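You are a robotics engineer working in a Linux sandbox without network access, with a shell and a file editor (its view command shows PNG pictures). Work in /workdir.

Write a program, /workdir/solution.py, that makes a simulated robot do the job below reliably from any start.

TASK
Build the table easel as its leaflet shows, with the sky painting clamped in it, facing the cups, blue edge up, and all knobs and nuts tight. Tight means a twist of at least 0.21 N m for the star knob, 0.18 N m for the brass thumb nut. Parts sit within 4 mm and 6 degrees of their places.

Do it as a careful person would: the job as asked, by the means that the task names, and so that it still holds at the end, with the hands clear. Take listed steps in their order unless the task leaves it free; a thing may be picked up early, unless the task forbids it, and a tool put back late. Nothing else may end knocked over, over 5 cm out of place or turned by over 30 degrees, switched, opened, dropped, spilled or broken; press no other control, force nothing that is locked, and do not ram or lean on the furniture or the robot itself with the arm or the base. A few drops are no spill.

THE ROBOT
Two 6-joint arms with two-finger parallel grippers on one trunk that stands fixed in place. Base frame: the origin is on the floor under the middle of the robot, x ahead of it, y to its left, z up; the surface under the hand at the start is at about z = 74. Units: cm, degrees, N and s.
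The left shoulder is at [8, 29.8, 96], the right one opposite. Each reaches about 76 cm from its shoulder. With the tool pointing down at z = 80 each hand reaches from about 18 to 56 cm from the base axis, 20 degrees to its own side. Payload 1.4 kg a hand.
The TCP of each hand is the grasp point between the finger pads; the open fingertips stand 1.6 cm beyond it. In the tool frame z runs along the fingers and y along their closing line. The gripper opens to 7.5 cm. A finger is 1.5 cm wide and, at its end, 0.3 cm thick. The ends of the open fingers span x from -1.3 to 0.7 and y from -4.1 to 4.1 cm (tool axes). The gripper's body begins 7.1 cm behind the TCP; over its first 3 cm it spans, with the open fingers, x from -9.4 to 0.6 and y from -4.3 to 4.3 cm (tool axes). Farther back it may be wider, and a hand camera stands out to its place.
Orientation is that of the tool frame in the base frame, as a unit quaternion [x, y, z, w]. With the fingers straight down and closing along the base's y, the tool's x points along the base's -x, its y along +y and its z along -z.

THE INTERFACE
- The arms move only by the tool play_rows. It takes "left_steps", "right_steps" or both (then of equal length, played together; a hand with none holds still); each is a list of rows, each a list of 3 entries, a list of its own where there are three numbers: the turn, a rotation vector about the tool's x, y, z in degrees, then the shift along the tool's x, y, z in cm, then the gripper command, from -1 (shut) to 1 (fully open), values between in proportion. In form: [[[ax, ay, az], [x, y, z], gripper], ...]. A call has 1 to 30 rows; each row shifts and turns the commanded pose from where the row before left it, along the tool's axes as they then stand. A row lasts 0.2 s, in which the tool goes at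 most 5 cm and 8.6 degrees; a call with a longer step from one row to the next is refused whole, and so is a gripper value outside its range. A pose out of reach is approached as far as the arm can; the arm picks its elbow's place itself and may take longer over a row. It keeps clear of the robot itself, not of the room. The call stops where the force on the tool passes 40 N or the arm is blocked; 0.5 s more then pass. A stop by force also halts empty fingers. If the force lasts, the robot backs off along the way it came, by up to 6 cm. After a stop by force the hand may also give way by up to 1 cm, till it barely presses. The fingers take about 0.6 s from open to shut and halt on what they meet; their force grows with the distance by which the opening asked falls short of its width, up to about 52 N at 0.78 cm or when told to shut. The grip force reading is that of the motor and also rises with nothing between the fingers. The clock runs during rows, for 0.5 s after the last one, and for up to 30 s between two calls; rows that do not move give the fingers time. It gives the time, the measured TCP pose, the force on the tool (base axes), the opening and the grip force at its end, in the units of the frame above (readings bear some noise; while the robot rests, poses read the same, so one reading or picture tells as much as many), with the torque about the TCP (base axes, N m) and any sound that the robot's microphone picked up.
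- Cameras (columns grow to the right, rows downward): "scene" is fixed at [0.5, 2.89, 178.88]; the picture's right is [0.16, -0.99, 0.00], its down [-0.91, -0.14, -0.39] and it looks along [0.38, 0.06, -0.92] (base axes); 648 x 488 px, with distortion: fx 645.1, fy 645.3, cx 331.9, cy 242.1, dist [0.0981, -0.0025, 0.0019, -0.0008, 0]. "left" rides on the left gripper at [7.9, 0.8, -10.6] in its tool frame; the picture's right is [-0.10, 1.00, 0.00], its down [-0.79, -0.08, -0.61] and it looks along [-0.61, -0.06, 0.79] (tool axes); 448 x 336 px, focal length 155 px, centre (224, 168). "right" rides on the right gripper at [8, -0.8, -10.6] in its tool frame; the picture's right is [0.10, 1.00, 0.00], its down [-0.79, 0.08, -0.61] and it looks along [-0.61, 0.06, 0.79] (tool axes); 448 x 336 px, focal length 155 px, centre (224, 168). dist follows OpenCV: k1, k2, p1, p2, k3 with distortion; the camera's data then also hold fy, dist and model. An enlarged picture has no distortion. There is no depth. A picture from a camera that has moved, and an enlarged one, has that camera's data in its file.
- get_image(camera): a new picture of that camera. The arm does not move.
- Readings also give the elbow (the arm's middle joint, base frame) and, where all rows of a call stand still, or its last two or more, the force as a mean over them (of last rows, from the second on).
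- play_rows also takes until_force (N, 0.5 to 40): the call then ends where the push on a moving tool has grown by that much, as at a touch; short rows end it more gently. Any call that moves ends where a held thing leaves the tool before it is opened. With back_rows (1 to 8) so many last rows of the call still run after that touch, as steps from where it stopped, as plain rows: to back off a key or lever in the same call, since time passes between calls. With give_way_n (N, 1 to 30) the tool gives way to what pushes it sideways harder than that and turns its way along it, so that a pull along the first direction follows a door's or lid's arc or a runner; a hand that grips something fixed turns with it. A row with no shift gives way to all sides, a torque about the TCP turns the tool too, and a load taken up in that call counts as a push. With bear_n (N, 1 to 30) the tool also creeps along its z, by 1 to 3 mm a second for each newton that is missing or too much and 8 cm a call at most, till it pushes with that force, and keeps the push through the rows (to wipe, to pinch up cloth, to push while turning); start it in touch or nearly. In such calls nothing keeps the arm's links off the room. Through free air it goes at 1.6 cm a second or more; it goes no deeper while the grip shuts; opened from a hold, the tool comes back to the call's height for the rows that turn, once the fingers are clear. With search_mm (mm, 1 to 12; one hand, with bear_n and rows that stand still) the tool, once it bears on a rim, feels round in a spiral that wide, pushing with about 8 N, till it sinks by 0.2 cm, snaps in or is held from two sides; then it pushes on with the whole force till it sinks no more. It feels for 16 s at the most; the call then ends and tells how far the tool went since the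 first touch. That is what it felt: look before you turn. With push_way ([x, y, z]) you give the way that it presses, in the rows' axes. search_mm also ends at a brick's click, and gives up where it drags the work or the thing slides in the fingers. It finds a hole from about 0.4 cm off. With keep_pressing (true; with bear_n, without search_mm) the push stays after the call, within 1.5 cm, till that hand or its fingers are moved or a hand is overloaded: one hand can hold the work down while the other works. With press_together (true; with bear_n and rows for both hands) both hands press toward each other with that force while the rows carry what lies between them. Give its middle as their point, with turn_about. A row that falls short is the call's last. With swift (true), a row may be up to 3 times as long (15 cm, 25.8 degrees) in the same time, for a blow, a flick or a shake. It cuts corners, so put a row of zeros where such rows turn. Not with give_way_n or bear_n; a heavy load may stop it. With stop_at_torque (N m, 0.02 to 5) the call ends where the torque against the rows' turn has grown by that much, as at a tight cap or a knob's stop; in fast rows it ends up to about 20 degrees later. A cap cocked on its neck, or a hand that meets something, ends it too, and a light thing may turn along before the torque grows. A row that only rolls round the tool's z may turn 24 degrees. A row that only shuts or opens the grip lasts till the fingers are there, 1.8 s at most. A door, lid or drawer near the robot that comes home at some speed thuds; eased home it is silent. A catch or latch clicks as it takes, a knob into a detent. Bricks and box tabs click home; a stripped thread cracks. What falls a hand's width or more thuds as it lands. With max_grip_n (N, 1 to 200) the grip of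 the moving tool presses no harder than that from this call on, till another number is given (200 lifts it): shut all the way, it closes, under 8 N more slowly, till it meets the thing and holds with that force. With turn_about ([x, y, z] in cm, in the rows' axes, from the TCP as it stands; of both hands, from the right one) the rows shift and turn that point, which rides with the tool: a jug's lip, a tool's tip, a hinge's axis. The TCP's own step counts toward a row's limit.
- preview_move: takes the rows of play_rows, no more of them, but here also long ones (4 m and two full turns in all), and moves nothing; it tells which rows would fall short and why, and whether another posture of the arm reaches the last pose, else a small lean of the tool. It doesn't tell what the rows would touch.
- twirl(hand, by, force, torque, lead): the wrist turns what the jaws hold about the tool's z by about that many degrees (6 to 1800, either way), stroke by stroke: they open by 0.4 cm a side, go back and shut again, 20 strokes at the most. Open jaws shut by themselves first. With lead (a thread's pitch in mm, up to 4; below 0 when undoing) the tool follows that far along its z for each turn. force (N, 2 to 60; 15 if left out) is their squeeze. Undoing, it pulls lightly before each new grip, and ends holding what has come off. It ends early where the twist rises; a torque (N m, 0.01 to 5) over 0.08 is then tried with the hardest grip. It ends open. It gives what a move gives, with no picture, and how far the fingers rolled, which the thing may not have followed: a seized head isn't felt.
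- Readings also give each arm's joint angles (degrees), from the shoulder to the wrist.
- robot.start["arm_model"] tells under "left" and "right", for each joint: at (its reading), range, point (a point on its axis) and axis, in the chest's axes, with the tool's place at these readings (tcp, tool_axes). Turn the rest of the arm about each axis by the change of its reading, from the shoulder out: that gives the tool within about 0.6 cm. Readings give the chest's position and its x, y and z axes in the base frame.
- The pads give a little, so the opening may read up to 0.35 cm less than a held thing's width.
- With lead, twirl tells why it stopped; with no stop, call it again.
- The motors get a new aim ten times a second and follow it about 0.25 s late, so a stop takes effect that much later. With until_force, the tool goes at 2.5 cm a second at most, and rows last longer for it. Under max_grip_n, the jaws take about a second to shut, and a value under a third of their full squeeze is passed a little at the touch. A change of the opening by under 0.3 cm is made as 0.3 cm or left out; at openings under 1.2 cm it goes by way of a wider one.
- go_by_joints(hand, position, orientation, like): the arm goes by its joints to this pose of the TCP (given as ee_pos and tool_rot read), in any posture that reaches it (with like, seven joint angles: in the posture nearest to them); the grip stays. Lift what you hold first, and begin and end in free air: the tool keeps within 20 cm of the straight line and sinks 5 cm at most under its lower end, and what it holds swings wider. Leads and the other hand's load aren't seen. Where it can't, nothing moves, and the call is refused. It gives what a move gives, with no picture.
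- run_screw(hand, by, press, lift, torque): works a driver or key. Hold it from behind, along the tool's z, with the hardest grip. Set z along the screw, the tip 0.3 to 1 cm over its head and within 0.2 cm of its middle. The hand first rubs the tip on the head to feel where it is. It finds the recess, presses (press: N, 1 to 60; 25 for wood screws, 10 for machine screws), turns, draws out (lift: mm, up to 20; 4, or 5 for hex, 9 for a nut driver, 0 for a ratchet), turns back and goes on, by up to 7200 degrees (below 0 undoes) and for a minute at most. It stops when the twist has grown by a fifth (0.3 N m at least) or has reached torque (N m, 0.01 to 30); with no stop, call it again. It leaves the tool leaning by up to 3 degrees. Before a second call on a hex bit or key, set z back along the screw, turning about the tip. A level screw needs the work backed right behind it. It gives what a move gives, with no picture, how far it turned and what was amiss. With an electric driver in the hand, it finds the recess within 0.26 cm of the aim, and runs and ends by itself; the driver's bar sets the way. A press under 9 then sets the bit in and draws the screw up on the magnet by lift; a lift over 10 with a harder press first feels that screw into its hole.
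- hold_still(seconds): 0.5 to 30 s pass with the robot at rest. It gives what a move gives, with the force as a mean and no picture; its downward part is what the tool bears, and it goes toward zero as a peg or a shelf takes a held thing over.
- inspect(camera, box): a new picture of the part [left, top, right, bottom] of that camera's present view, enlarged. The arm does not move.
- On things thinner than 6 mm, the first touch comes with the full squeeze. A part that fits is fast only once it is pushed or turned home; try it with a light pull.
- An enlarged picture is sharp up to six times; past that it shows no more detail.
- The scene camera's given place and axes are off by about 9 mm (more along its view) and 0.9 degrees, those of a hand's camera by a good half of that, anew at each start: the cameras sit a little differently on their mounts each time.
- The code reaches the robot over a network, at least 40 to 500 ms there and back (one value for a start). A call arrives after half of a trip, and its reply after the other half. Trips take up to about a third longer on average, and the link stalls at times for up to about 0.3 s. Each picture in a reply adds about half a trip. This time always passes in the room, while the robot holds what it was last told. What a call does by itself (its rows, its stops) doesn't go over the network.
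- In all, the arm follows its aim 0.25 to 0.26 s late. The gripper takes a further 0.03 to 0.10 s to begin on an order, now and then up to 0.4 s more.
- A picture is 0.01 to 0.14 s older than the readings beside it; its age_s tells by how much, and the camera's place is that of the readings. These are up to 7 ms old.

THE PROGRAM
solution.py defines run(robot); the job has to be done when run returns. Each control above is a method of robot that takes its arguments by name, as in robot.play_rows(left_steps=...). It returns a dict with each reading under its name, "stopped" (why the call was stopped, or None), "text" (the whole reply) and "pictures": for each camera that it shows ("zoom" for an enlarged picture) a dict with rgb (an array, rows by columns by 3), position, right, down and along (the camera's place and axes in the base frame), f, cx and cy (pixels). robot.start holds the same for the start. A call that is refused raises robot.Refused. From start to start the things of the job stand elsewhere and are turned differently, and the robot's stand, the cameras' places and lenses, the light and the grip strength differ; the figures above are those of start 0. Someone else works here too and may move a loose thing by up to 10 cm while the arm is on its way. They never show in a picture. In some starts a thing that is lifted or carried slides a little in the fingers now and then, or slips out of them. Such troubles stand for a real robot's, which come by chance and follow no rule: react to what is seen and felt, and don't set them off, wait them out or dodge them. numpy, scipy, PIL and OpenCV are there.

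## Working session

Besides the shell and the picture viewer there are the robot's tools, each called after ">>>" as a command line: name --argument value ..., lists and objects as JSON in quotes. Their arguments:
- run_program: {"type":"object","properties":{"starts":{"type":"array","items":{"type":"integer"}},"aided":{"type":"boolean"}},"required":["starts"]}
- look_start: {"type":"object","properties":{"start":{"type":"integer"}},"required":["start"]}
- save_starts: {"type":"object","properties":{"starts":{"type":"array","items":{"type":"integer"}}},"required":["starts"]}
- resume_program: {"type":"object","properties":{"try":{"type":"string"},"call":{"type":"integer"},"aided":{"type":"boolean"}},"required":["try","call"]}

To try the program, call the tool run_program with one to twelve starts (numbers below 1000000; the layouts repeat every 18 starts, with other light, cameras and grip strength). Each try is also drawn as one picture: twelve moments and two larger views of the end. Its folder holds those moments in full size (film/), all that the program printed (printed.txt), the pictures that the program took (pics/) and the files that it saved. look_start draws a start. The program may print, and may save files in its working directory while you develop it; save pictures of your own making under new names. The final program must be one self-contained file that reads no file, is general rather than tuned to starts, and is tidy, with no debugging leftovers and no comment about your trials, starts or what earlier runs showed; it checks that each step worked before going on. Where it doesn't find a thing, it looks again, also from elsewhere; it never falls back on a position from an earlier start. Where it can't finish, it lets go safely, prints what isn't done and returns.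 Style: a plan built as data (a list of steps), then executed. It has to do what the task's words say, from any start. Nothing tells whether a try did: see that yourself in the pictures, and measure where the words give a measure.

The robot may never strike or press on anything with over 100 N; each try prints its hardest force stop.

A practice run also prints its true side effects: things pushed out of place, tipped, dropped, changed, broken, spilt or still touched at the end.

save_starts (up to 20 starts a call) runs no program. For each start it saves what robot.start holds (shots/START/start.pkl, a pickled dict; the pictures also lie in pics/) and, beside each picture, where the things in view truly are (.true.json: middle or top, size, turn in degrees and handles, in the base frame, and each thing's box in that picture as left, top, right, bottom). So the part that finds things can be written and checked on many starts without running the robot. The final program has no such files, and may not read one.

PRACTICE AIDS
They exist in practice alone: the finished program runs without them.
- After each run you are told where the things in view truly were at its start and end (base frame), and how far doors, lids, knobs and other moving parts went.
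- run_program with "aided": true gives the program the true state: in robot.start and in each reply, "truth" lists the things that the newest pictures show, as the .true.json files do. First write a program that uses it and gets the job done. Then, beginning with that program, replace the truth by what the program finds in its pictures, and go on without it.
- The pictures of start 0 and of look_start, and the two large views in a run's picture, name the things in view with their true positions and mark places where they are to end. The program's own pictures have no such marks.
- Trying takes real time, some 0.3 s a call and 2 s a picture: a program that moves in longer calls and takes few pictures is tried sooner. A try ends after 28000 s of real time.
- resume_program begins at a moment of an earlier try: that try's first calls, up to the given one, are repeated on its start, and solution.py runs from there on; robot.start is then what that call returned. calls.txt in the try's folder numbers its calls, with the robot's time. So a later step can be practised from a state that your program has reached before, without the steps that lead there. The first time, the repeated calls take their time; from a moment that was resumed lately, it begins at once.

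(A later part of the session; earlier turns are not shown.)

```bash
cd /workdir && cat src/i_scout.py && grep -n "STEP 22" -A400 runs/046_start204/log.txt | grep -v study | cut -c1-260 | head -80
```

```text
# ---------------------------------------------------------------- taking stock of the table

TILES = [box_corners((x, y, TABLE), (x + 32, y + 35, TABLE + 4)) for x in (13, 45) for y in (-45, -10, 25)]
TOURS = ((((31, 45, 96), 0, -10), ((33, 30, 95), -75, 5), ((42, 22, 97), -10, 15), ((31, 3, 95), 60, -10), ((38, 2, 96), -40, 10)),
         (((32, 38, 98), 60, 0), ((45, 38, 100), -30, 20), ((31, 16, 97), -80, -10), ((46, 8, 100), -15, 20), ((30, 20, 96), 0, -12)))
WATCHES = np.array([tool_at((0, 0, 0), yaw, pitch) for yaw in range(-150, 151, 15) for pitch in (-25, -10, 5, 20)])
GAZES = unit([(0, -0.55, 1), (-0.6, -0.4, 1), (0.6, -0.4, 1)])
KIT = ("base", "beam", "ledge", "clamp", "upright", "upright", "rail", "painting", "cup", "cup", "knob", "knob", "nut", "nut", "peg", "peg")
SURE, LIKELY = 0.8, 0.62


class Scout(Shop):
    """Finds the parts, and finds them again when they have been moved."""

    def __init__(self, robot):
        super().__init__(robot)
        self.parts = [Body(kind, SHAPES[kind], np.eye(4)) for kind in KIT]
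        self.holder = Body("holder", HOLDER, np.eye(4), self.parts[KIT.index("painting")])
        self.base, self.clutter, self.unmoved, self.searches = self.parts[0], None, set(), collections.Counter()

    def park(self, arm, first=True):
        """Take an arm out of the way; the other one goes before it if it has to."""
        home = forward(arm.side, (90 * SIDE[arm.side], 0, 82, 75, 0, 0))
        if gap_between(arm.reading, home)[0] > 8:
            way = self.way_to(arm, home)
            if way is None and first:
                self.park(self.other(arm), False)
            self.travel(arm, home, way)

    def watch(self, arm, point):
        """Post the other hand where its camera sees the point from another side than this arm's does, if it can."""
        other, eye = self.other(arm), arm.camera.T[:3, 3]
        rays = WATCHES[:, :3, :3] @ other.camera.local[:3, :3] @ GAZES.T
        posts = [(abs(ray @ unit(point - eye)) + far / 50, shift(*(point - far * ray - T[:3, :3] @ other.camera.local[:3, 3])) @ T)
                 for T, some in zip(WATCHES, rays) for ray in some.T for far in (20, 25, 31, 38)]
        costs = np.array([cost for cost, _ in posts]) + strain(other, np.array([[T] for _, T in posts])) / 25
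        round_about = point + 1.4 * np.array([X, Y, -X, -Y, Z]) + 0.3 * Z
        screens = [body for body in self.obstacles(other, [arm.load]) if isinstance(body.shape, Shape)]
        for k in np.argsort(costs)[:min(400, np.isfinite(costs).sum())]:
            T, q = posts[k][1], other.joints_for(posts[k][1], 1)
            eye = (T @ other.camera.local)[:3, 3]
            if slack(q) > 3 and other.room([q], other.gap, self.obstacles(other), floor=TABLE + 1) > 2.7 and sum(np.any(
                    [body.shape.hides(apply(inv(body.T), eye), apply(inv(body.T), round_about), 0.05) for body in screens], 0)) < 2:
                note("watch", round(costs[k], 2), fmt(T), eye - point)
                self.travel(other, T)
                self.look(other)
                other.watching = True
                return

    def search(self, parts, sights, least, doubt):
        """Search the sights for those of the parts that are not known, and tell whether any was found."""
        known, failed = len(self.things), set()
        for part in parts:
            if part not in self.things and part.kind not in failed:
                merit = find(part, [], sights, self.things, self.rng)
                note("find", part.kind, round(float(merit), 2), fmt(part.T))
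                if merit < least:
                    failed.add(part.kind)
                else:
                    self.things.append(part)
                    self.doubt.reset(part, doubt)
        return len(self.things) > known

    def keep(self, views, marks=(), screens=()):
        self.study(views, self.things + list(marks))
        return [Sight(view, [body for body in self.screens() if body.kind in ("robot", "lens") or body in screens]) for view in views]

    def tour(self, stations):
        """Pictures of the table from the scene camera and from above; yields those of each place."""
        for arm in self.arms:
            self.park(arm)
        yield [self.shoot(None, tile) for tile in TILES]
        for arm in self.arms:
            k = SIDE[arm.side]
            for (x, y, z), yaw, pitch in stations if arm.load is None else ():
                T = tool_at((x, k * y, z), k * yaw, pitch)
                q = arm.joints_for(T)
                if slack(q) > 1 and arm.room([q], arm.gap, self.obstacles(arm)) > 2.2:
                    self.travel(arm, T)
                    yield [self.shoot(arm)]
            self.park(arm)

    def review(self, album):
        """Go through the pictures again, to learn the robot's errors afresh from all that is known by now."""
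        now, sights = self.reply, []
        self.distrust()
        for thing in self.things:
            self.doubt.reset(thing, LYING * (1, 0.3, 0.3))
        self.doubt.widen_together({thing: play(0, (2, 2, 0)) for thing in self.things})
        for arm in self.arms:
            self.study([view for _, views in album for view in views if view.camera is arm.camera], arm.fingers)
        for reply, views in album:
            self.read(reply)
            self.study(views, self.things)
        for reply, views in album:
            self.read(reply)
            sights += self.keep(views, self.fixtures[:1])
        self.read(now)
        return sights

    def survey(self):
        """Find all the parts, and map what else is on the table."""
        album = []
        for stations in TOURS:
            for views in self.tour(stations):
                album.append((self.reply, views))
                if self.search(self.parts[:8], self.keep(views), 0.92, LYING * (3, 2, 2)):
                    self.study(views, self.things)
            sights, self.things = self.review(album), []
            for least in (SURE, LIKELY):
                if self.search(self.parts, sights, least, LYING):
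                    sights = self.review(album)
            if len(self.things) == len(self.parts):
                self.clutter = Clutter(sights, self.things)
                self.fixtures[1:] = [Body("clutter", self.clutter, np.eye(4)), self.holder]
                return
        raise Trouble("not found: " + ", ".join(part.kind for part in self.parts if part not in self.things))

    def look_round(self):
        """Look over the table afresh."""
        for thing in self.things:
            if thing.parent is None:
                self.doubt.widen(thing, LYING * (1.5, 0.5, 0.5))
        for views in self.tour(TOURS[0]):
            self.study(views, self.things)

    def find_again(self, body):
        """Look for a thing that has been moved, from more and more places; from still more, if it was sought before."""
        riders = [thing for thing in self.things if body in thing.chain()[1:]]
        others = [thing for thing in self.things if body not in thing.chain() and thing.chain()[-1].kind != "tool"]
        tall = [thing for thing in others if thing.bounds()[1][2] > TABLE + 6.5]
        was, sights = body.local, self.keep([self.shoot(arm) for arm in self.arms], screens=tall)
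        self.searches[body] += 1
        for stations, least in zip(TOURS, (SURE, LIKELY)):
            for views in self.tour(stations):
                sights += self.keep(views, screens=tall)
                if len(sights) < min(3 + 3 * self.searches[body], 14):
                    continue
                merit = find(body, riders, sights, others, self.rng, was)
                note("again", body.kind, round(float(merit), 2), fmt(body.T), fmt(was))
                if merit > least:
                    if gap_between(was, body.local)[0] < 0.6:
                        self.unmoved.add(body)
                    return self.doubt.reset(body, LYING * (1.5, 0.5, 0.5))
                body.local = was
        raise Trouble("the %s is nowhere to be seen" % body.kind)
1428:2239 #1149 STEP 22 mount left cup cpu 244 real 2959
1429-2239 #1149 choose cup 4.2 right 2
1430-2247 #1150   play l 28  [  5.85  60.35 107.72] F [-0.1, -0.2, 0.6] M [-0.01, 0.02, 0.04] gap 3.91 
1431-2248 #1151   play r 1  [  6.67 -59.51 107.82] F [0.3, 0.1, 0.5] M [-0.01, -0.02, 0.0] gap 5.76 
1432-2254 #1152   play r 27  [30.21 -9.12 81.38] F [-0.2, 0.8, 1.8] M [-0.06, 0.04, -0.03] gap 5.76 
1434-2259 #1155   play r 14  [30.12 -9.01 78.82] F [2.0, 0.2, 1.0] M [-0.01, 0.04, -0.05] gap 5.76 
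1436-2259 #1157 align [-0.06 -0.06  0.06] [ 0.3 -0.  -0.3]
1437-2263 #1158   play r 15  [30.13 -9.13 76.68] F [-1.5, 0.2, 1.3] M [-0.02, 0.01, -0.03] gap 5.76 
1438-2264 #1159   play r 1 {'max_grip_n': 25} [30.05 -9.09 76.65] F [2.0, -1.0, 0.5] M [0.01, 0.02, 0.0] gap 4.27 
1439-2266 #1160   play r 7  [29.92 -9.05 81.  ] F [0.7, -0.3, -2.2] M [0.05, -0.05, 0.01] gap 4.21 
1441-2266 #1162 lifted [-0.09 -0.01 -0.26] [ 0.4  0.9 -0. ]
1442-2274 #1163   play r 30  [28.86 14.56 82.63] F [-0.8, 0.3, 0.4] M [-0.08, -0.01, 0.08] gap 4.21 
1443-2276 #1164   play r 4  [30.69 11.7  79.6 ] F [-1.8, -1.7, 0.6] M [-0.01, -0.01, 0.06] gap 4.19 
1444-2276 #1164 watch 0.53 [30.92 27.15 83.96] [  40.3 -150.3    8.9] [-2.24 13.4  20.99]
1445-2280 #1165   play l 18  [30.56 26.96 84.02] F [-2.4, 0.2, 1.8] M [-0.02, -0.03, -0.03] gap 3.91 
1448-2280 #1169 seen 1.92 [-0.13 -0.08  1.92] [-0.7  1.2  0.3] [36.36  7.75 74.  ] [  0.    0.  -69.7]
1449-2284 #1170   play r 10  [30.91 11.76 79.1 ] F [0.8, 1.2, -0.3] M [-0.02, 0.02, 0.04] gap 4.19 
1450-2287 #1171   play r 10  [30.68 11.78 78.98] F [0.7, 3.5, -0.7] M [-0.04, -0.02, -0.02] gap 4.19 
1452-2287 #1174 seen 1.28 [ 0.01 -0.08  1.28] [ 0.3 -0.2 -0.2] [36.36  7.77 74.  ] [  0.    0.  -69.7]
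1453-2287 #1174 align [ 0.06 -0.1   0.04] [-0.  -0.2  0.4]
1454-2291 #1175   play r 10  [30.48 11.83 79.  ] F [-0.3, -2.3, 0.4] M [0.06, -0.01, 0.0] gap 4.19 
1455-2294 #1176   play r 10  [30.75 11.91 79.29] F [-0.6, 0.6, 0.2] M [0.03, 0.03, -0.02] gap 4.19 
1456-2296 #1177   play r 10  [30.61 11.95 79.05] F [-0.1, 0.0, 0.1] M [-0.06, -0.01, 0.01] gap 4.19 
1458-2296 #1180 seen 1.4 [0.06 0.04 1.4 ] [-0.1  0.  -0. ] [36.36  7.77 74.  ] [  0.    0.  -69.7]
1459-2296 #1180 align [-0.08  0.05  0.02] [ 0.1  0.  -0.1]
1460-2300 #1181   play r 12  [30.86 11.98 78.43] F [-7.4, -7.2, 9.3] M [0.0, -0.15, -0.14] gap 4.18 
1461-2300 #1181 entry [0. 0.] 0.19999999999999996 0.80647369357564 [ 0.32 -0.11  0.81] [-0.7 -1.1 -0.5]
1463-2300 #1184 seen 0.93 [ 0.22 -0.01  0.93] [-0.7 -1.  -0.3] [36.37  7.75 74.  ] [  0.    0.  -69.8]
1464-2303 #1185   play r 5  [30.84 11.91 78.93] F [-0.1, 0.0, -2.5] M [0.03, 0.0, -0.02] gap 4.18 
1465-2306 #1186   play r 10  [30.63 11.88 78.81] F [0.4, -0.2, -1.8] M [0.06, -0.02, 0.0] gap 4.18 
1466-2309 #1187   play r 10  [30.82 11.69 79.  ] F [-0.7, -2.0, -0.4] M [0.07, -0.04, -0.02] gap 4.18 
1467-2311 #1188   play r 10  [30.62 11.86 78.91] F [0.0, 0.3, 0.4] M [0.07, -0.03, -0.01] gap 4.18 
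1470-2311 #1191 seek upright 0.6 1.0
1471-2311 #1191 seen 1.27 [0.1  0.01 1.27] [-0.3  0.  -0.2] [36.35  7.77 74.  ] [  0.    0.  -69.8]
1472-2311 #1191 align [0.   0.03 0.13] [ 0.3  0.1 -0.1]
1473-2315 #1192   play r 10  [30.64 11.71 79.06] F [0.9, 1.1, -0.7] M [0.06, -0.05, 0.01] gap 4.18 
1474-2318 #1193   play r 10  [30.48 11.86 78.99] F [0.8, 0.7, 0.3] M [-0.02, 0.01, 0.02] gap 4.18 
1475-2320 #1194   play r 10  [30.61 11.74 78.99] F [-0.1, 0.0, -0.4] M [0.02, -0.01, 0.04] gap 4.18 
1478-2320 #1197 seek upright 0.5714285714285714 0.7692307692307693
1479-2320 #1197 seen 1.33 [0.01 0.05 1.33] [ 0.2 -0.1 -0.2] [36.37  7.77 74.  ] [  0.    0.  -69.7]
1480-2320 #1197 align [0.02 0.04 0.02] [ 0.  -0.1  0.3]
1481-2325 #1198   play r 12  [30.71 11.89 78.08] F [-0.1, -2.8, 0.5] M [0.03, -0.03, 0.06] gap 4.18 
1482-2325 #1198 entry [ 0.06 -0.08] 0.19999999999999996 0.439575997019773 [0.18 0.11 0.44] [ 0.2 -0.6  0.1]
1484-2325 #1201 seen 0.48 [0.19 0.11 0.48] [ 0.3 -0.5  0.2] [36.35  7.76 74.  ] [  0.    0.  -69.7]
1485-2328 #1202   play r 8  [30.88 11.96 77.91] F [-4.5, -5.4, 8.1] M [0.11, -0.02, -0.05] gap 4.18 
1486-2328 #1202 down -0.2 [0.27 0.01 0.31] [ 0.  -0.6 -0.1]
1488-2328 #1205 seen 0.38 [0.15 0.04 0.38] [ 0.   0.7 -0.1] [36.38  7.78 74.  ] [  0.    0.  -69.6]
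1489-2332 #1206   play r 8  [30.86 11.99 77.88] F [-2.6, -3.2, 7.3] M [0.08, 0.07, 0.04] gap 4.18 
1490-2332 #1206 down -0.2 [0.21 0.08 0.38] [ 0.2 -0.7 -0. ]
1492-2332 #1209 seen 0.37 [0.12 0.11 0.37] [0.2 0.6 0. ] [36.4   7.79 74.  ] [  0.    0.  -69.6]
1493-2335 #1210   play r 8  [30.92 12.05 77.78] F [-6.3, -8.2, 8.6] M [0.13, 0.05, -0.03] gap 4.18 
1494-2335 #1210 down -0.2 [0.25 0.09 0.29] [-0.  -0.9 -0.3]
1496-2335 #1213 seen 0.33 [-0.03  0.08  0.33] [ 0.   3.  -0.3] [36.42  7.81 74.  ] [  0.    0.  -69.6]
1497-2337 #1214   play r 1  [30.93 11.9  77.4 ] F [0.0, -0.6, 0.4] M [0.04, -0.02, -0.04] gap 5.47 
1498-2340 #1215   play r 7  [30.85 11.87 81.1 ] F [-0.9, -0.9, -2.1] M [0.05, 0.01, 0.02] gap 5.47 
1500-2340 #1218 seated left cup [0.03 0.07 0.07] [  0.7  -0.2 105. ] 0.8833333333333333 0.8653846153846154 [([36.4, 7.7, 77.5], -70.0, 0), ([30.3, 12.9, 76.7], 82.0, 0), ([39.2, -26.2, 75.7], 37.0, 0)]
1501-2340 #1218 STEP 23 mount right cup cpu 256 real 3129
1502-2340 #1218 choose cup 2.1 left 2
1503-2351 #1219   play r 30  [ 32.26 -54.05 105.04] F [-1.5, 1.4, -2.9] M [-0.04, -0.06, 0.02] gap 5.47 
1504-2353 #1220   play r 10  [  7.28 -59.66 107.57] F [0.4, 3.6, -2.5] M [-0.04, 0.03, 0.01] gap 5.47 
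1505-2354 #1221   play l 1  [30.63 26.93 83.97] F [1.7, -0.2, -0.2] M [0.02, -0.01, 0.0] gap 5.81 
1506-2361 #1222   play l 30  [ 52.38 -11.74 114.48] F [-4.8, 5.3, -4.4] M [-0.04, -0.02, 0.02] gap 5.81 
1507-2367 #1223   play l 24  [ 39.34 -25.95  82.2 ] F [-4.9, 7.4, 0.6] M [-0.03, 0.0, 0.01] gap 5.81 
1509-2371 #1226   play l 14  [ 39.47 -25.77  79.92] F [1.7, -2.4, -0.5] M [0.03, 0.02, 0.01] gap 5.81 
1510-2374 #1227   play l 10  [ 39.24 -25.94  79.72] F [0.6, -1.1, 0.0] M [-0.03, 0.01, -0.04] gap 5.81 
1511-2376 #1228   play l 10  [ 39.19 -25.91  79.45] F [-2.3, 3.2, -0.3] M [-0.01, -0.03, -0.02] gap 5.81 
1513-2376 #1230 align [0.16 0.15 0.17] [-0.2  0.   0.1]
1514-2379 #1231   play l 10  [ 39.02 -25.92  79.56] F [2.4, -2.2, -0.8] M [0.08, 0.05, -0.03] gap 5.81 
1515-2383 #1232   play l 15  [ 39.05 -26.    77.72] F [1.1, -2.8, 0.0] M [-0.02, 0.01, 0.02] gap 5.81 
1516-2386 #1233   play l 10  [ 39.09 -25.85  77.51] F [-0.4, 1.0, 0.3] M [0.01, 0.0, -0.01] gap 5.81 
1517-2387 #1234   play l 1 {'max_grip_n': 25} [ 39.11 -25.85  77.53] F [-1.7, 2.6, 0.3] M [0.01, -0.05, 0.03] gap 4.27 
1518-2389 #1235   play l 7  [ 39.09 -25.83  81.61] F [0.6, 0.0, -2.0] M [-0.03, -0.01, 0.01] gap 4.27 
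1520-2389 #1237 lifted [ 0.03 -0.02  0.22] [-0.7 -0.2  0. ]
1521-2397 #1238   play l 30  [34.69 -1.03 80.64] F [2.2, -3.0, -2.4] M [0.02, 0.06, 0.01] gap 4.27 
1522-2397 #1239   play l 1  [34.52 -0.37 80.19] F [0.8, -3.1, -1.7] M [0.05, 0.06, -0.05] gap 4.27 
1523-2397 #1239 watch 1.16 [ 50.44 -11.72  96.26] [-128.8  -98.8  -28.6] [15.53 -8.1  33.72]
1524-2405 #1240   play r 30  [ 51.74 -18.52  98.19] F [-3.5, 0.0, 0.9] M [-0.02, 0.02, -0.01] gap 5.47 
1525-2406 #1241   play r 3  [ 50.6  -11.75  96.35] F [-1.5, 0.0, 0.1] M [-0.02, -0.02, 0.02] gap 5.47 
1529-2406 #1245 seek upright 0.47058823529411764 0.8235294117647058
1530-2406 #1245 seen 2.19 [-0.26 -0.08  2.19] [ 0.5  0.6 -0.8] [36.33  7.81 74.  ] [  0.    0.  -69.7]
```

```bash
cd /workdir && sed -n '1530,1800p' runs/046_start204/log.txt | grep -v study | cut -c1-230 | head -150
```

```text
2406 #1245 seen 2.19 [-0.26 -0.08  2.19] [ 0.5  0.6 -0.8] [36.33  7.81 74.  ] [  0.    0.  -69.7]
2411 #1246   play l 10  [34.67 -0.27 79.57] F [0.3, -1.3, -0.8] M [0.01, 0.01, -0.01] gap 4.27 
2414 #1247   play l 10  [34.7  -0.23 79.35] F [0.3, 0.0, 0.5] M [0.01, -0.01, -0.04] gap 4.27 
2414 #1250 seen 1.38 [0.1  0.11 1.38] [-0.  -0.1  0.2] [36.31  7.83 74.  ] [  0.    0.  -69.8]
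2414 #1250 align [-0.08  0.1   0.06] [-0.2 -0.1 -0.2]
2417 #1251   play l 10  [34.65 -0.35 79.34] F [1.4, -1.6, -1.5] M [-0.02, -0.02, 0.0] gap 4.27 
2417 #1254 seen 1.32 [-0.1  -0.07  1.32] [0.1 0.2 0.1] [36.33  7.85 74.  ] [  0.    0.  -69.8]
2417 #1254 align [ 0.08 -0.07 -0.05] [-0.1  0.2  0.1]
2421 #1255   play l 10  [34.8  -0.21 79.27] F [-0.6, 1.2, -0.1] M [-0.01, -0.04, 0.0] gap 4.27 
2424 #1256   play l 10  [34.7  -0.24 79.4 ] F [0.6, -0.4, -1.1] M [0.01, -0.01, 0.02] gap 4.27 
2427 #1257   play l 12  [35.26 -0.44 78.82] F [-2.8, 2.2, 5.9] M [-0.07, -0.02, 0.01] gap 4.21 
2427 #1257 entry [0. 0.] 0.19999999999999996 0.8504244097571814 [ 0.57 -0.22  0.85] [-0.2 -2.   0.6]
2427 #1260 seek cup 0.33495145631067963 0.562015503875969
2427 #1260 seen 1.44 [ 0.61 -0.39  1.44] [-0.7 -2.9  0.4] [36.36  7.83 74.  ] [  0.    0.  -69.8]
2431 #1261   play l 4  [35.23 -0.37 78.94] F [1.3, -1.2, -1.1] M [0.01, 0.03, 0.01] gap 4.21 
2433 #1262   play l 10  [34.62 -0.1  78.81] F [0.2, -1.4, -0.3] M [0.04, 0.01, 0.04] gap 4.21 
2436 #1263   play l 10  [34.78 -0.13 78.73] F [1.2, -2.6, -0.5] M [0.08, 0.01, 0.02] gap 4.21 
2439 #1264   play l 10  [34.75 -0.18 78.72] F [0.3, 0.4, -1.3] M [-0.01, -0.02, 0.0] gap 4.21 
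2439 #1267 seen 1.22 [ 0.09 -0.06  1.22] [-0.4  0.1  0. ] [36.32  7.83 74.  ] [  0.    0.  -69.7]
2439 #1267 align [ 0.04 -0.05  0.16] [ 0.3  0.1 -0.3]
2442 #1268   play l 10  [34.61 -0.08 78.83] F [1.3, -2.7, -1.0] M [0.06, 0.03, 0.0] gap 4.21 
2442 #1271 seen 1.33 [-0.05  0.04  1.33] [ 0.1  0.  -0.1] [36.33  7.82 74.  ] [  0.    0.  -69.7]
2442 #1271 align [ 0.05  0.04 -0.03] [0.  0.  0.2]
2447 #1272   play l 12  [35.17 -0.18 78.27] F [1.2, -0.1, 2.2] M [0.12, 0.02, -0.01] gap 4.18 
2447 #1272 entry [-0.09 -0.04] 0.19999999999999996 0.784477260921733 [ 0.54 -0.1   0.78] [ 0.1 -1.4  0.4]
2447 #1275 seek cup 0.30303030303030304 0.6072874493927125
2447 #1275 seen 1.13 [ 0.6  -0.14  1.13] [ 0.4 -1.7  0.3] [36.32  7.83 74.  ] [  0.    0.  -69.7]
2451 #1276   play l 4  [35.18 -0.26 78.65] F [-0.3, 1.4, -2.5] M [-0.07, -0.01, 0.0] gap 4.18 
2453 #1277   play l 10  [34.84 -0.2  78.69] F [-1.2, 1.2, -0.8] M [0.0, -0.06, -0.02] gap 4.18 
2456 #1278   play l 10  [34.65 -0.25 78.55] F [0.0, -1.2, 0.9] M [0.08, -0.02, -0.04] gap 4.18 
2459 #1279   play l 10  [34.79 -0.17 78.51] F [-0.4, -0.6, 2.3] M [0.02, 0.02, -0.02] gap 4.18 
2459 #1282 seek cup 0.4591439688715953 0.4591439688715953
2459 #1282 seen 1.35 [ 0.11 -0.08  1.35] [-0.4  0.   0.2] [36.31  7.82 74.  ] [  0.    0.  -69.7]
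2459 #1282 align [-0.07 -0.06  0.09] [ 0.1  0.  -0.5]
2463 #1283   play l 10  [34.82 -0.17 78.51] F [1.0, -2.7, 0.9] M [-0.06, 0.05, 0.01] gap 4.18 
2465 #1284   play l 10  [34.53 -0.25 78.61] F [-0.2, 1.2, 2.3] M [-0.06, -0.02, 0.03] gap 4.18 
2468 #1285   play l 10  [34.73 -0.15 78.53] F [0.8, -1.3, 0.3] M [0.01, 0.0, 0.01] gap 4.18 
2468 #1288 seek cup 0.3831417624521073 0.3831417624521073
2468 #1288 seen 1.38 [ 0.02 -0.08  1.38] [-0.2  0.   0.2] [36.31  7.82 74.  ] [  0.    0.  -69.7]
2468 #1288 align [-0.04 -0.08 -0.  ] [-0.1  0.  -0.3]
2473 #1289   play l 12  [35.27 -0.16 77.96] F [-0.7, 3.2, 7.7] M [0.01, 0.03, 0.0] gap 4.18 
2473 #1289 entry [0. 0.] 0.19999999999999996 0.8248958457032245 [ 0.61 -0.13  0.82] [-0.2 -2.   0.5]
2473 #1292 seek cup 0.3787878787878788 0.5948717948717948
2473 #1292 seen 1.86 [1.48 0.06 1.86] [-1.1 -6.1  0.9] [36.3  7.8 74. ] [  0.    0.  -69.7]
2476 #1293   play l 4  [35.44 -0.11 78.06] F [-1.0, -1.3, 3.3] M [-0.05, 0.0, 0.01] gap 4.18 
2480 #1294   play l 13  [34.66 -0.27 78.25] F [2.0, -1.2, 4.1] M [0.0, -0.06, 0.03] gap 4.18 
2483 #1295   play l 13  [34.57 -0.31 78.06] F [4.0, 4.0, 7.2] M [-0.01, -0.06, 0.06] gap 4.16 
2485 #1296   play l 10  [34.57 -0.32 77.94] F [4.6, 1.7, 7.8] M [-0.04, -0.11, 0.08] gap 4.16 
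2487 #1297   play l 10  [34.47 -0.39 77.95] F [4.2, 4.0, 6.8] M [-0.11, -0.12, 0.09] gap 4.16 left hand out of reach, approached as far as the arm can: row 6 (row 6: the arm would meet the robot's body; short by 1.2 cm and 2.0 deg
2488 #1298   play l 10  [34.46 -0.39 77.95] F [4.8, 4.3, 7.5] M [-0.1, -0.04, 0.07] gap 4.16 left hand out of reach, approached as far as the arm can: row 1 (row 1: the arm would meet the robot's body; short by 0.6 cm and 2.0 degr
2489 #1299   play l 10  [34.45 -0.39 77.95] F [5.0, 4.0, 7.3] M [-0.09, -0.09, 0.07] gap 4.16 left hand out of reach, approached as far as the arm can: row 1 (row 1: the arm would meet the robot's body; short by 0.7 cm and 2.0 deg
2490 #1300   play l 4  [34.09 -0.47 78.25] F [4.8, 0.6, 2.7] M [0.01, -0.16, 0.05] gap 4.16 
2490 #1300 TROUBLE mount the left hand falls short 
2490 #1300 TROUBLE mount no hand can bring the cup to its seat 
2505 #1301   play r 24  [  7.64 -59.81 107.17] F [0.3, 1.9, -3.1] M [-0.07, -0.01, -0.03] gap 5.47 
2517 #1302   play l 30  [ 33.63 -17.37 119.82] F [-1.3, 0.7, -2.1] M [-0.07, 0.0, 0.01] gap 4.16 
2523 #1303   play l 30  [ 53.36  44.18 106.92] F [1.1, -0.1, -2.1] M [-0.03, -0.1, 0.02] gap 4.16 
2528 #1304   play l 22  [  9.54  61.57 108.1 ] F [2.0, 3.2, 2.6] M [0.04, -0.03, 0.02] gap 4.16 
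2528 #1304 TROUBLE mount the left arm was held up on its way 
2528 #1304 TROUBLE mount no hand can bring the cup to its seat 
2528 #1304 TROUBLE mount no hand can bring the cup to its seat 
2540 #1311   play r 15  [ 31.06 -44.02  95.92] F [-2.8, 1.6, -1.4] M [-0.02, -0.04, -0.04] gap 5.47 
2543 #1313   play r 13  [ 33.05 -30.25  94.7 ] F [2.3, -0.4, 1.4] M [-0.01, 0.04, -0.01] gap 5.47 
2546 #1315   play r 11  [ 42.05 -22.21  96.81] F [-2.0, -0.9, -1.3] M [-0.04, 0.02, 0.04] gap 5.47 
2550 #1317   play r 13  [31.37 -3.63 94.85] F [-3.3, -2.0, -0.8] M [-0.04, -0.01, 0.05] gap 5.47 
2556 #1319   play r 25  [  7.1  -59.75 107.27] F [0.0, 2.5, -4.3] M [-0.06, -0.06, -0.01] gap 5.47 
2556 #1319 TROUBLE mount no hand can bring the cup to its seat 
2556 #1319 TROUBLE mount no hand can bring the cup to its seat 
2556 #1319 TROUBLE mount no hand can bring the cup to its seat 
2556 #1319 TROUBLE stand_clear there is no place to put the cup down 
2556 #1319 TROUBLE stand_clear there is no place to put the cup down 
2570 #1326   play r 15  [ 31.18 -44.31  95.92] F [-4.6, 2.3, -0.6] M [-0.03, 0.02, -0.02] gap 5.47 
2574 #1328   play r 13  [ 33.16 -30.19  94.67] F [3.0, 0.4, 0.8] M [-0.04, 0.05, -0.01] gap 5.47 
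2577 #1330   play r 11  [ 42.14 -22.1   96.84] F [-4.2, -1.1, -1.9] M [0.02, -0.03, 0.02] gap 5.47 
2581 #1332   play r 13  [31.18 -3.79 94.76] F [-0.9, -1.0, -1.6] M [-0.01, -0.05, 0.04] gap 5.47 
2587 #1334   play r 25  [  7.25 -59.62 107.49] F [0.2, 2.4, -2.7] M [-0.02, -0.02, -0.01] gap 5.47 
2587 #1334 TROUBLE stand_clear there is no place to put the cup down 
2587 #1334 TROUBLE stand_clear there is no place to put the cup down 
2587 #1334 TROUBLE stand_clear there is no place to put the cup down 
2595 #1341   play r 15  [ 31.2  -44.3   96.01] F [1.4, -1.2, 1.0] M [0.04, -0.05, -0.02] gap 5.47 
2599 #1343   play r 13  [ 33.   -30.14  94.51] F [3.6, -0.2, 1.3] M [-0.03, 0.01, -0.06] gap 5.47 
2602 #1345   play r 11  [ 41.88 -22.13  96.79] F [-4.9, -1.7, -1.1] M [0.05, -0.02, 0.03] gap 5.47 
2605 #1347   play r 13  [31.45 -3.54 94.92] F [-3.2, -3.1, -0.7] M [0.01, -0.1, 0.07] gap 5.47 
2612 #1349   play r 25  [  7.07 -59.46 106.99] F [-0.3, -0.7, 0.4] M [0.0, -0.02, -0.03] gap 5.47 
2612 #1349 TROUBLE stand_clear there is no place to put the cup down 
2612 #1349 TROUBLE stand_clear there is no place to put the cup down 
2612 #1349 TROUBLE stand_clear there is no place to put the cup down 
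2612 #1349 END cpu 309 real 3573
```

```bash
cd /workdir && cat src/h_shop.py
```

```text
# ---------------------------------------------------------------- the robot and what it knows

class Trouble(Exception):
    """A step did not go as it should."""


class Lost(Trouble):
    """A thing is not where it should be."""

    def __init__(self, body):
        super().__init__("the %s is not where it was" % body.kind)
        self.body = body


TREMOR = np.array([0.45, 0.45, 0.55, 0.7, 0.7, 0.7])
LYING = play((0, 0, 1), (1, 1, 0))
IN_HAND = play((0.6, 1.5, 0.6), (0.15, 0.06, 0.15))


def read_pose(reply, side):
    return pose(Rotation.from_quat(reply[side + "_tool_rot"]).as_matrix(), reply[side + "_ee_pos"])


def row(A, B, grip):
    step = untwist(inv(A) @ B)
    return [np.degrees(step[:3]).round(4).tolist(), step[3:].round(4).tolist(), grip]


def pooled(shares):
    """The support of some bodies taken together; where they are out of sight, nothing speaks against them."""
    each = np.array(list(shares.values()))
    return (each[:, 0] @ each[:, 1] + 4) / (each[:, 1].sum() + 4)


def is_small(part):
    return np.ptp(part.shape.corners, axis=0).max() < 6


def reach_of(body, margin=0.6):
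    """The corners of a box round the body."""
    lo, hi = body.bounds()
    return box_corners(lo - margin, hi + margin)


def paced(poses, cm, degrees):
    """Rows' poses along a finely given way, with a gentle start and end."""
    lengths = np.cumsum([0] + [max(far / cm, angle / degrees, 1e-6) for far, angle in map(gap_between, poses, poses[1:])])
    n = math.ceil(lengths[-1] + 2) if lengths[-1] > 1 else 1
    speeds = np.minimum(np.minimum(np.arange(n) + 1, n - np.arange(n)) / 3, 1)
    marks = np.interp(np.cumsum(speeds) / speeds.sum() * lengths[-1], lengths, np.arange(len(poses)))
    return [blend(poses[k], poses[k + 1], m - k) for m in marks for k in [min(int(m), len(poses) - 2)]]


class Shop:
    """Moves the arms, takes pictures and keeps the model of the table in step with them."""

    def __init__(self, robot):
        start = robot.start
        self.robot, self.rng, self.doubt = robot, np.random.default_rng(0), Doubt()
        self.things, self.fixtures, self.taken_from = [], [Body("robot", STAND, np.eye(4))], {}
        self.lenses, self.scene = start["pictures"], Body("camera", None, np.eye(4))
        self.arms = [Arm(side, inv(read_pose(start, side)) @ picture_pose(self.lenses[side])) for side in SIDE]
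        self.distrust()
        self.read(start)
        for arm in self.arms:
            arm.aim = arm.reading

    def distrust(self):
        """Forget what has been learnt about the errors of the arms and cameras."""
        self.scene.local, self.fixtures[0].local = picture_pose(self.lenses["scene"]), np.eye(4)
        self.doubt.reset(self.scene, play(0.7, 0.8))
        self.doubt.reset(self.fixtures[0], play((0, 0, 0.3), (0.4, 0.2, 0.1)))
        for arm in self.arms:
            arm.camera.local, arm.errors[:] = arm.mount, 0
            self.doubt.reset(arm, np.eye(ERRORS))
            self.doubt.reset(arm.camera, play(0.35, 0.4))

    def read(self, reply):
        for arm in self.arms:
            far, angle = gap_between(arm.reading, read_pose(reply, arm.side))
            arm.reading, arm.gap = read_pose(reply, arm.side), reply[arm.side + "_finger_gap"]
            self.doubt.fade(arm, math.exp(-far / 25 - angle / 50 - (0.06 if far > 0.03 else 0)))
            arm.update()
        self.reply = reply
        return reply

    def other(self, arm):
        return self.arms[1 - self.arms.index(arm)]

    def obstacles(self, arm, but=()):
        things = [thing for thing in self.things if arm.load not in thing.chain() and thing not in but]
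        return things + self.fixtures + self.other(arm).bodies()

    # -- moving

    def play(self, arm, aims, **options):
        """Play rows through these commanded poses; tells why they stopped, if they did."""
        longest = np.array([4.9, 8.4]) * (3 if options.get("swift") else 1)
        aims = [blend(A, B, (k + 1) / n) for A, B in zip([arm.aim] + aims, aims)
                for n in [1 + int(max(gap_between(A, B) / longest))] for k in range(n)]
        for k in range(0, len(aims), 30):
            some = aims[k:k + 30]
            rows = [row(A, B, arm.grip) for A, B in zip([arm.aim] + some, some)]
            reply = self.read(self.robot.play_rows(**{arm.side + "_steps": rows}, **options))
            short = reply["stopped"] or "out of reach" in reply["text"]
            arm.aim = arm.reading if short else some[-1]
            note("play", arm.side, len(rows), options, reply)
            if arm.load and arm.grip == -1 and arm.gap < arm.grasp.width - 0.8:
                part, arm.load = arm.load, None
                raise Lost(self.fallen(part))
            if short:
                return reply["stopped"]
        return None

    def fallen(self, part):
        """A part has left the fingers or its seat: till it is found, it is taken to be back in its place or on the table below."""
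        part.attach(None)
        back = np.linalg.norm((part.local - self.taken_from[part])[:2, 3]) < 2.5
        part.local = self.taken_from[part] if back else shift(z=TABLE - part.bounds()[0][2]) @ part.local
        self.doubt.reset(part, LYING)
        return part

    def reading_for(self, arm, T):
        q = arm.joints_for(T)
        if slack(q) < -0.5:
            raise Trouble("a pose is out of the %s arm's reach" % arm.side)
        return forward(arm.side, q)

    def glide(self, arm, T, cm=1.0, degrees=4.0, **options):
        """Move the tool straight to T."""
        way = [arm.aim] + line_of(arm.aim, self.reading_for(arm, T), 50, 50)
        return self.play(arm, paced(way, cm, degrees), **options)

    def shaken(self, arm, aims, sizes):
        """The aims with a tremor of the joints laid over them, which undoes their friction."""
        return [forward(arm.side, inverse(arm.side, aim) + (-1) ** k * size * TREMOR) for k, (aim, size) in enumerate(zip(aims, sizes))]

    def settle(self, arm, T, cm=1.0, close=0.07, lag=2.0):
        """Move the tool straight to T through free air, and make up for what it falls short, unless that is over the lag."""
        start = arm.aim
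        for k, trust in enumerate((1.0, 0.7, 0.6, 0.5, 0.5, 0.5)):
            goal = self.reading_for(arm, T)
            aims = paced([arm.aim, goal], cm, 4.0) + self.shaken(arm, [goal] * 9, np.linspace(1, 0, 9))
            if self.play(arm, aims) or gap_between(arm.aim, arm.reading)[0] > lag:
                self.play(arm, paced([arm.aim, start], cm, 4.0))
                raise Trouble("the %s hand was stopped" % arm.side)
            arm.aim = blend(arm.aim, arm.reading, trust)
            far, angle = gap_between(arm.tool.T, T)
            if far < close and angle < 6 * close or k >= 2 and far < 0.5:
                return
        raise Trouble("the %s hand falls short" % arm.side)

    def way_to(self, arm, T):
        goal = inverse(arm.side, self.reading_for(arm, T))
        return next(filter(None, (find_way(arm, goal, self.obstacles(arm), self.rng, margin) for margin in (1.8, 1.1))), None)

    def travel(self, arm, T, way=None):
        """Bring the tool to T round all that is in the way."""
        way = way or self.way_to(arm, T)
        if way is None:
            raise Trouble("there is no free way for the %s arm" % arm.side)
        arm.aim, arm.watching, arm.travelled, aims = arm.reading, False, True, []
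        for a, b in zip(way, way[1:]):
            poses = [forward(arm.side, q) for q in [a] + between(a, b, 1.5)]
            aims += paced(poses, *((3.5, 7.5) if arm.load is None else (2.5, 6.0)))
        if self.play(arm, aims) or gap_between(arm.reading, aims[-1])[0] > 3:
            raise Trouble("the %s arm was held up on its way" % arm.side)

    def open(self, arm, gap, **options):
        arm.grip = float(np.clip(gap / 3.75 - 1, -1, 1))
        self.play(arm, [arm.aim], **options)

    # -- looking

    def shoot(self, arm=None, around=None):
        """A picture of an arm's camera or of the scene camera; an enlarged one of the points around, if given."""
        name, camera = (arm.side, arm.camera) if arm else ("scene", self.scene)
        if around is None:
            return View(self.robot.get_image(camera=name)["pictures"][name], camera)
        lens = self.lenses[name]
        size = np.array(lens["rgb"].shape[1::-1])
        Q = apply(inv(camera.T), around)
        U = np.clip(Q[:, :2] / np.maximum(Q[:, 2:], 1) * lens["f"] + (lens["cx"], lens["cy"]), 0, size)
        half = size / 2 * np.clip(((np.ptp(U, axis=0) + 16) / size).max(), 0.22, 1)
        middle = np.clip((U.min(0) + U.max(0)) / 2, half, size - half)
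        box = np.r_[middle - half, middle + half].round().astype(int).tolist()
        return View(self.robot.inspect(camera=name, box=box)["pictures"]["zoom"], camera)

    def screens(self):
        return self.things + self.fixtures[:1] + [body for arm in self.arms for body in arm.bodies()]

    def supports(self, views, bodies, across=False):
        """For each body, the share of its visible edge that the views confirm, and how many points that is."""
        screens, shares = self.screens(), {}
        for body in bodies:
            each = np.array([view.support(body, screens, across) for view in views])
            shares[body] = (each[:, 0] @ each[:, 1] / max(1, each[:, 1].sum()), int(each[:, 1].sum()))
        return shares

    def study(self, views, marks):
        """Bring the model into line with what these pictures show of the marks. Returns the supports of those in view."""
        arms = [arm for arm in self.arms if any(view.camera is arm.camera for view in views)]
        screens = self.screens()
        targets = [mark for mark in marks if any(len(view.visible(mark, screens)[0]) >= 8 for view in views)]
        for attempt in range(2):
            nodes = {node for body in targets + [view.camera for view in views] for node in body.chain()}
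            bodies = [key for key in self.doubt.spans if key in nodes]
            free, gain = self.doubt.freedom(bodies, [arm for arm in self.arms if arm in arms or arm.tool in nodes])
            before = {body: body.local for body in free}
            a, spread = fit(views, targets, free, screens, rng=self.rng)
            if attempt == 0:
                shares = self.supports(views, targets)
            for body, local in before.items():
                body.local = local
            good = [body for body in targets if shares[body][0] > 0.4]
            if len(good) == len(targets) or attempt == 1:
                self.doubt.accept(gain, a, spread)
            if len(good) in (0, len(targets)):
                break
            targets = good
        for view in views:
            view.charts = {}
        note("study", views, shares, self)
        return shares

    def confirmed(self, views, body, across=False):
        """The support of a body with all that it bears; across: that of the edges across it where this is less, as when it has slid."""
        family = [thing for thing in self.things if body in thing.chain()]
        return min(pooled(self.supports(views, family, way)) for way in {False, across})

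    def seek(self, views, body, doubt, across=False, marks=None, least=0.55):
        """Search more widely for a body that the views don't confirm, and keep what is found if they confirm that better."""
        before, mark = self.confirmed(views, body, across), self.doubt.mark()
        if before < least:
            self.doubt.widen(body, doubt)
            self.study(views, marks or [body])
            if self.confirmed(views, body, across) < before + (0.03 if marks else 0.15):
                self.doubt.rewind(mark)
            note("seek", body.kind, before, self.confirmed(views, body, across))

    def look(self, arm, around=None, needed=None, whole=True, afar=None):
        """Study the hand's view, and the parts of it and of a second camera's that show the points around and afar.

        The needed thing and the load are sought more widely where they don't show. Returns the pictures."""
        for thing in self.things:
            if thing.parent is None:
                self.doubt.widen(thing, LYING * (0.1, 0.03, 0.03))
        self.doubt.widen(self.scene, play(0.02, 0.03))
        carried, arm.travelled = arm.load is not None and arm.travelled, False
        if carried:
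            self.doubt.widen(arm.load, IN_HAND)
        views = [self.shoot(arm)] if whole else []
        second = self.other(arm) if self.other(arm).watching else None
        views += [self.shoot(camera, P) for camera, P in ((arm, around), (second, afar)) if P is not None]
        marks = self.things + arm.fingers * (arm.load is None)
        shares = self.study(views, marks)
        if needed and afar is None and not any(needed in body.chain() for body in shares):
            views.append(self.shoot(None, reach_of(needed, 6)))
            self.study(views, marks)
        if needed:
            self.seek(views, needed, LYING * (5, 1.2, 1.2), marks=marks)
        if arm.load:
            self.seek(views, arm.load, 4 * IN_HAND, carried)
            arm.grasp = arm.grasp.but_at(inv(arm.load.local))
        if needed and self.confirmed(views, needed) < 0.45:
            raise Lost(needed)
        return views
```

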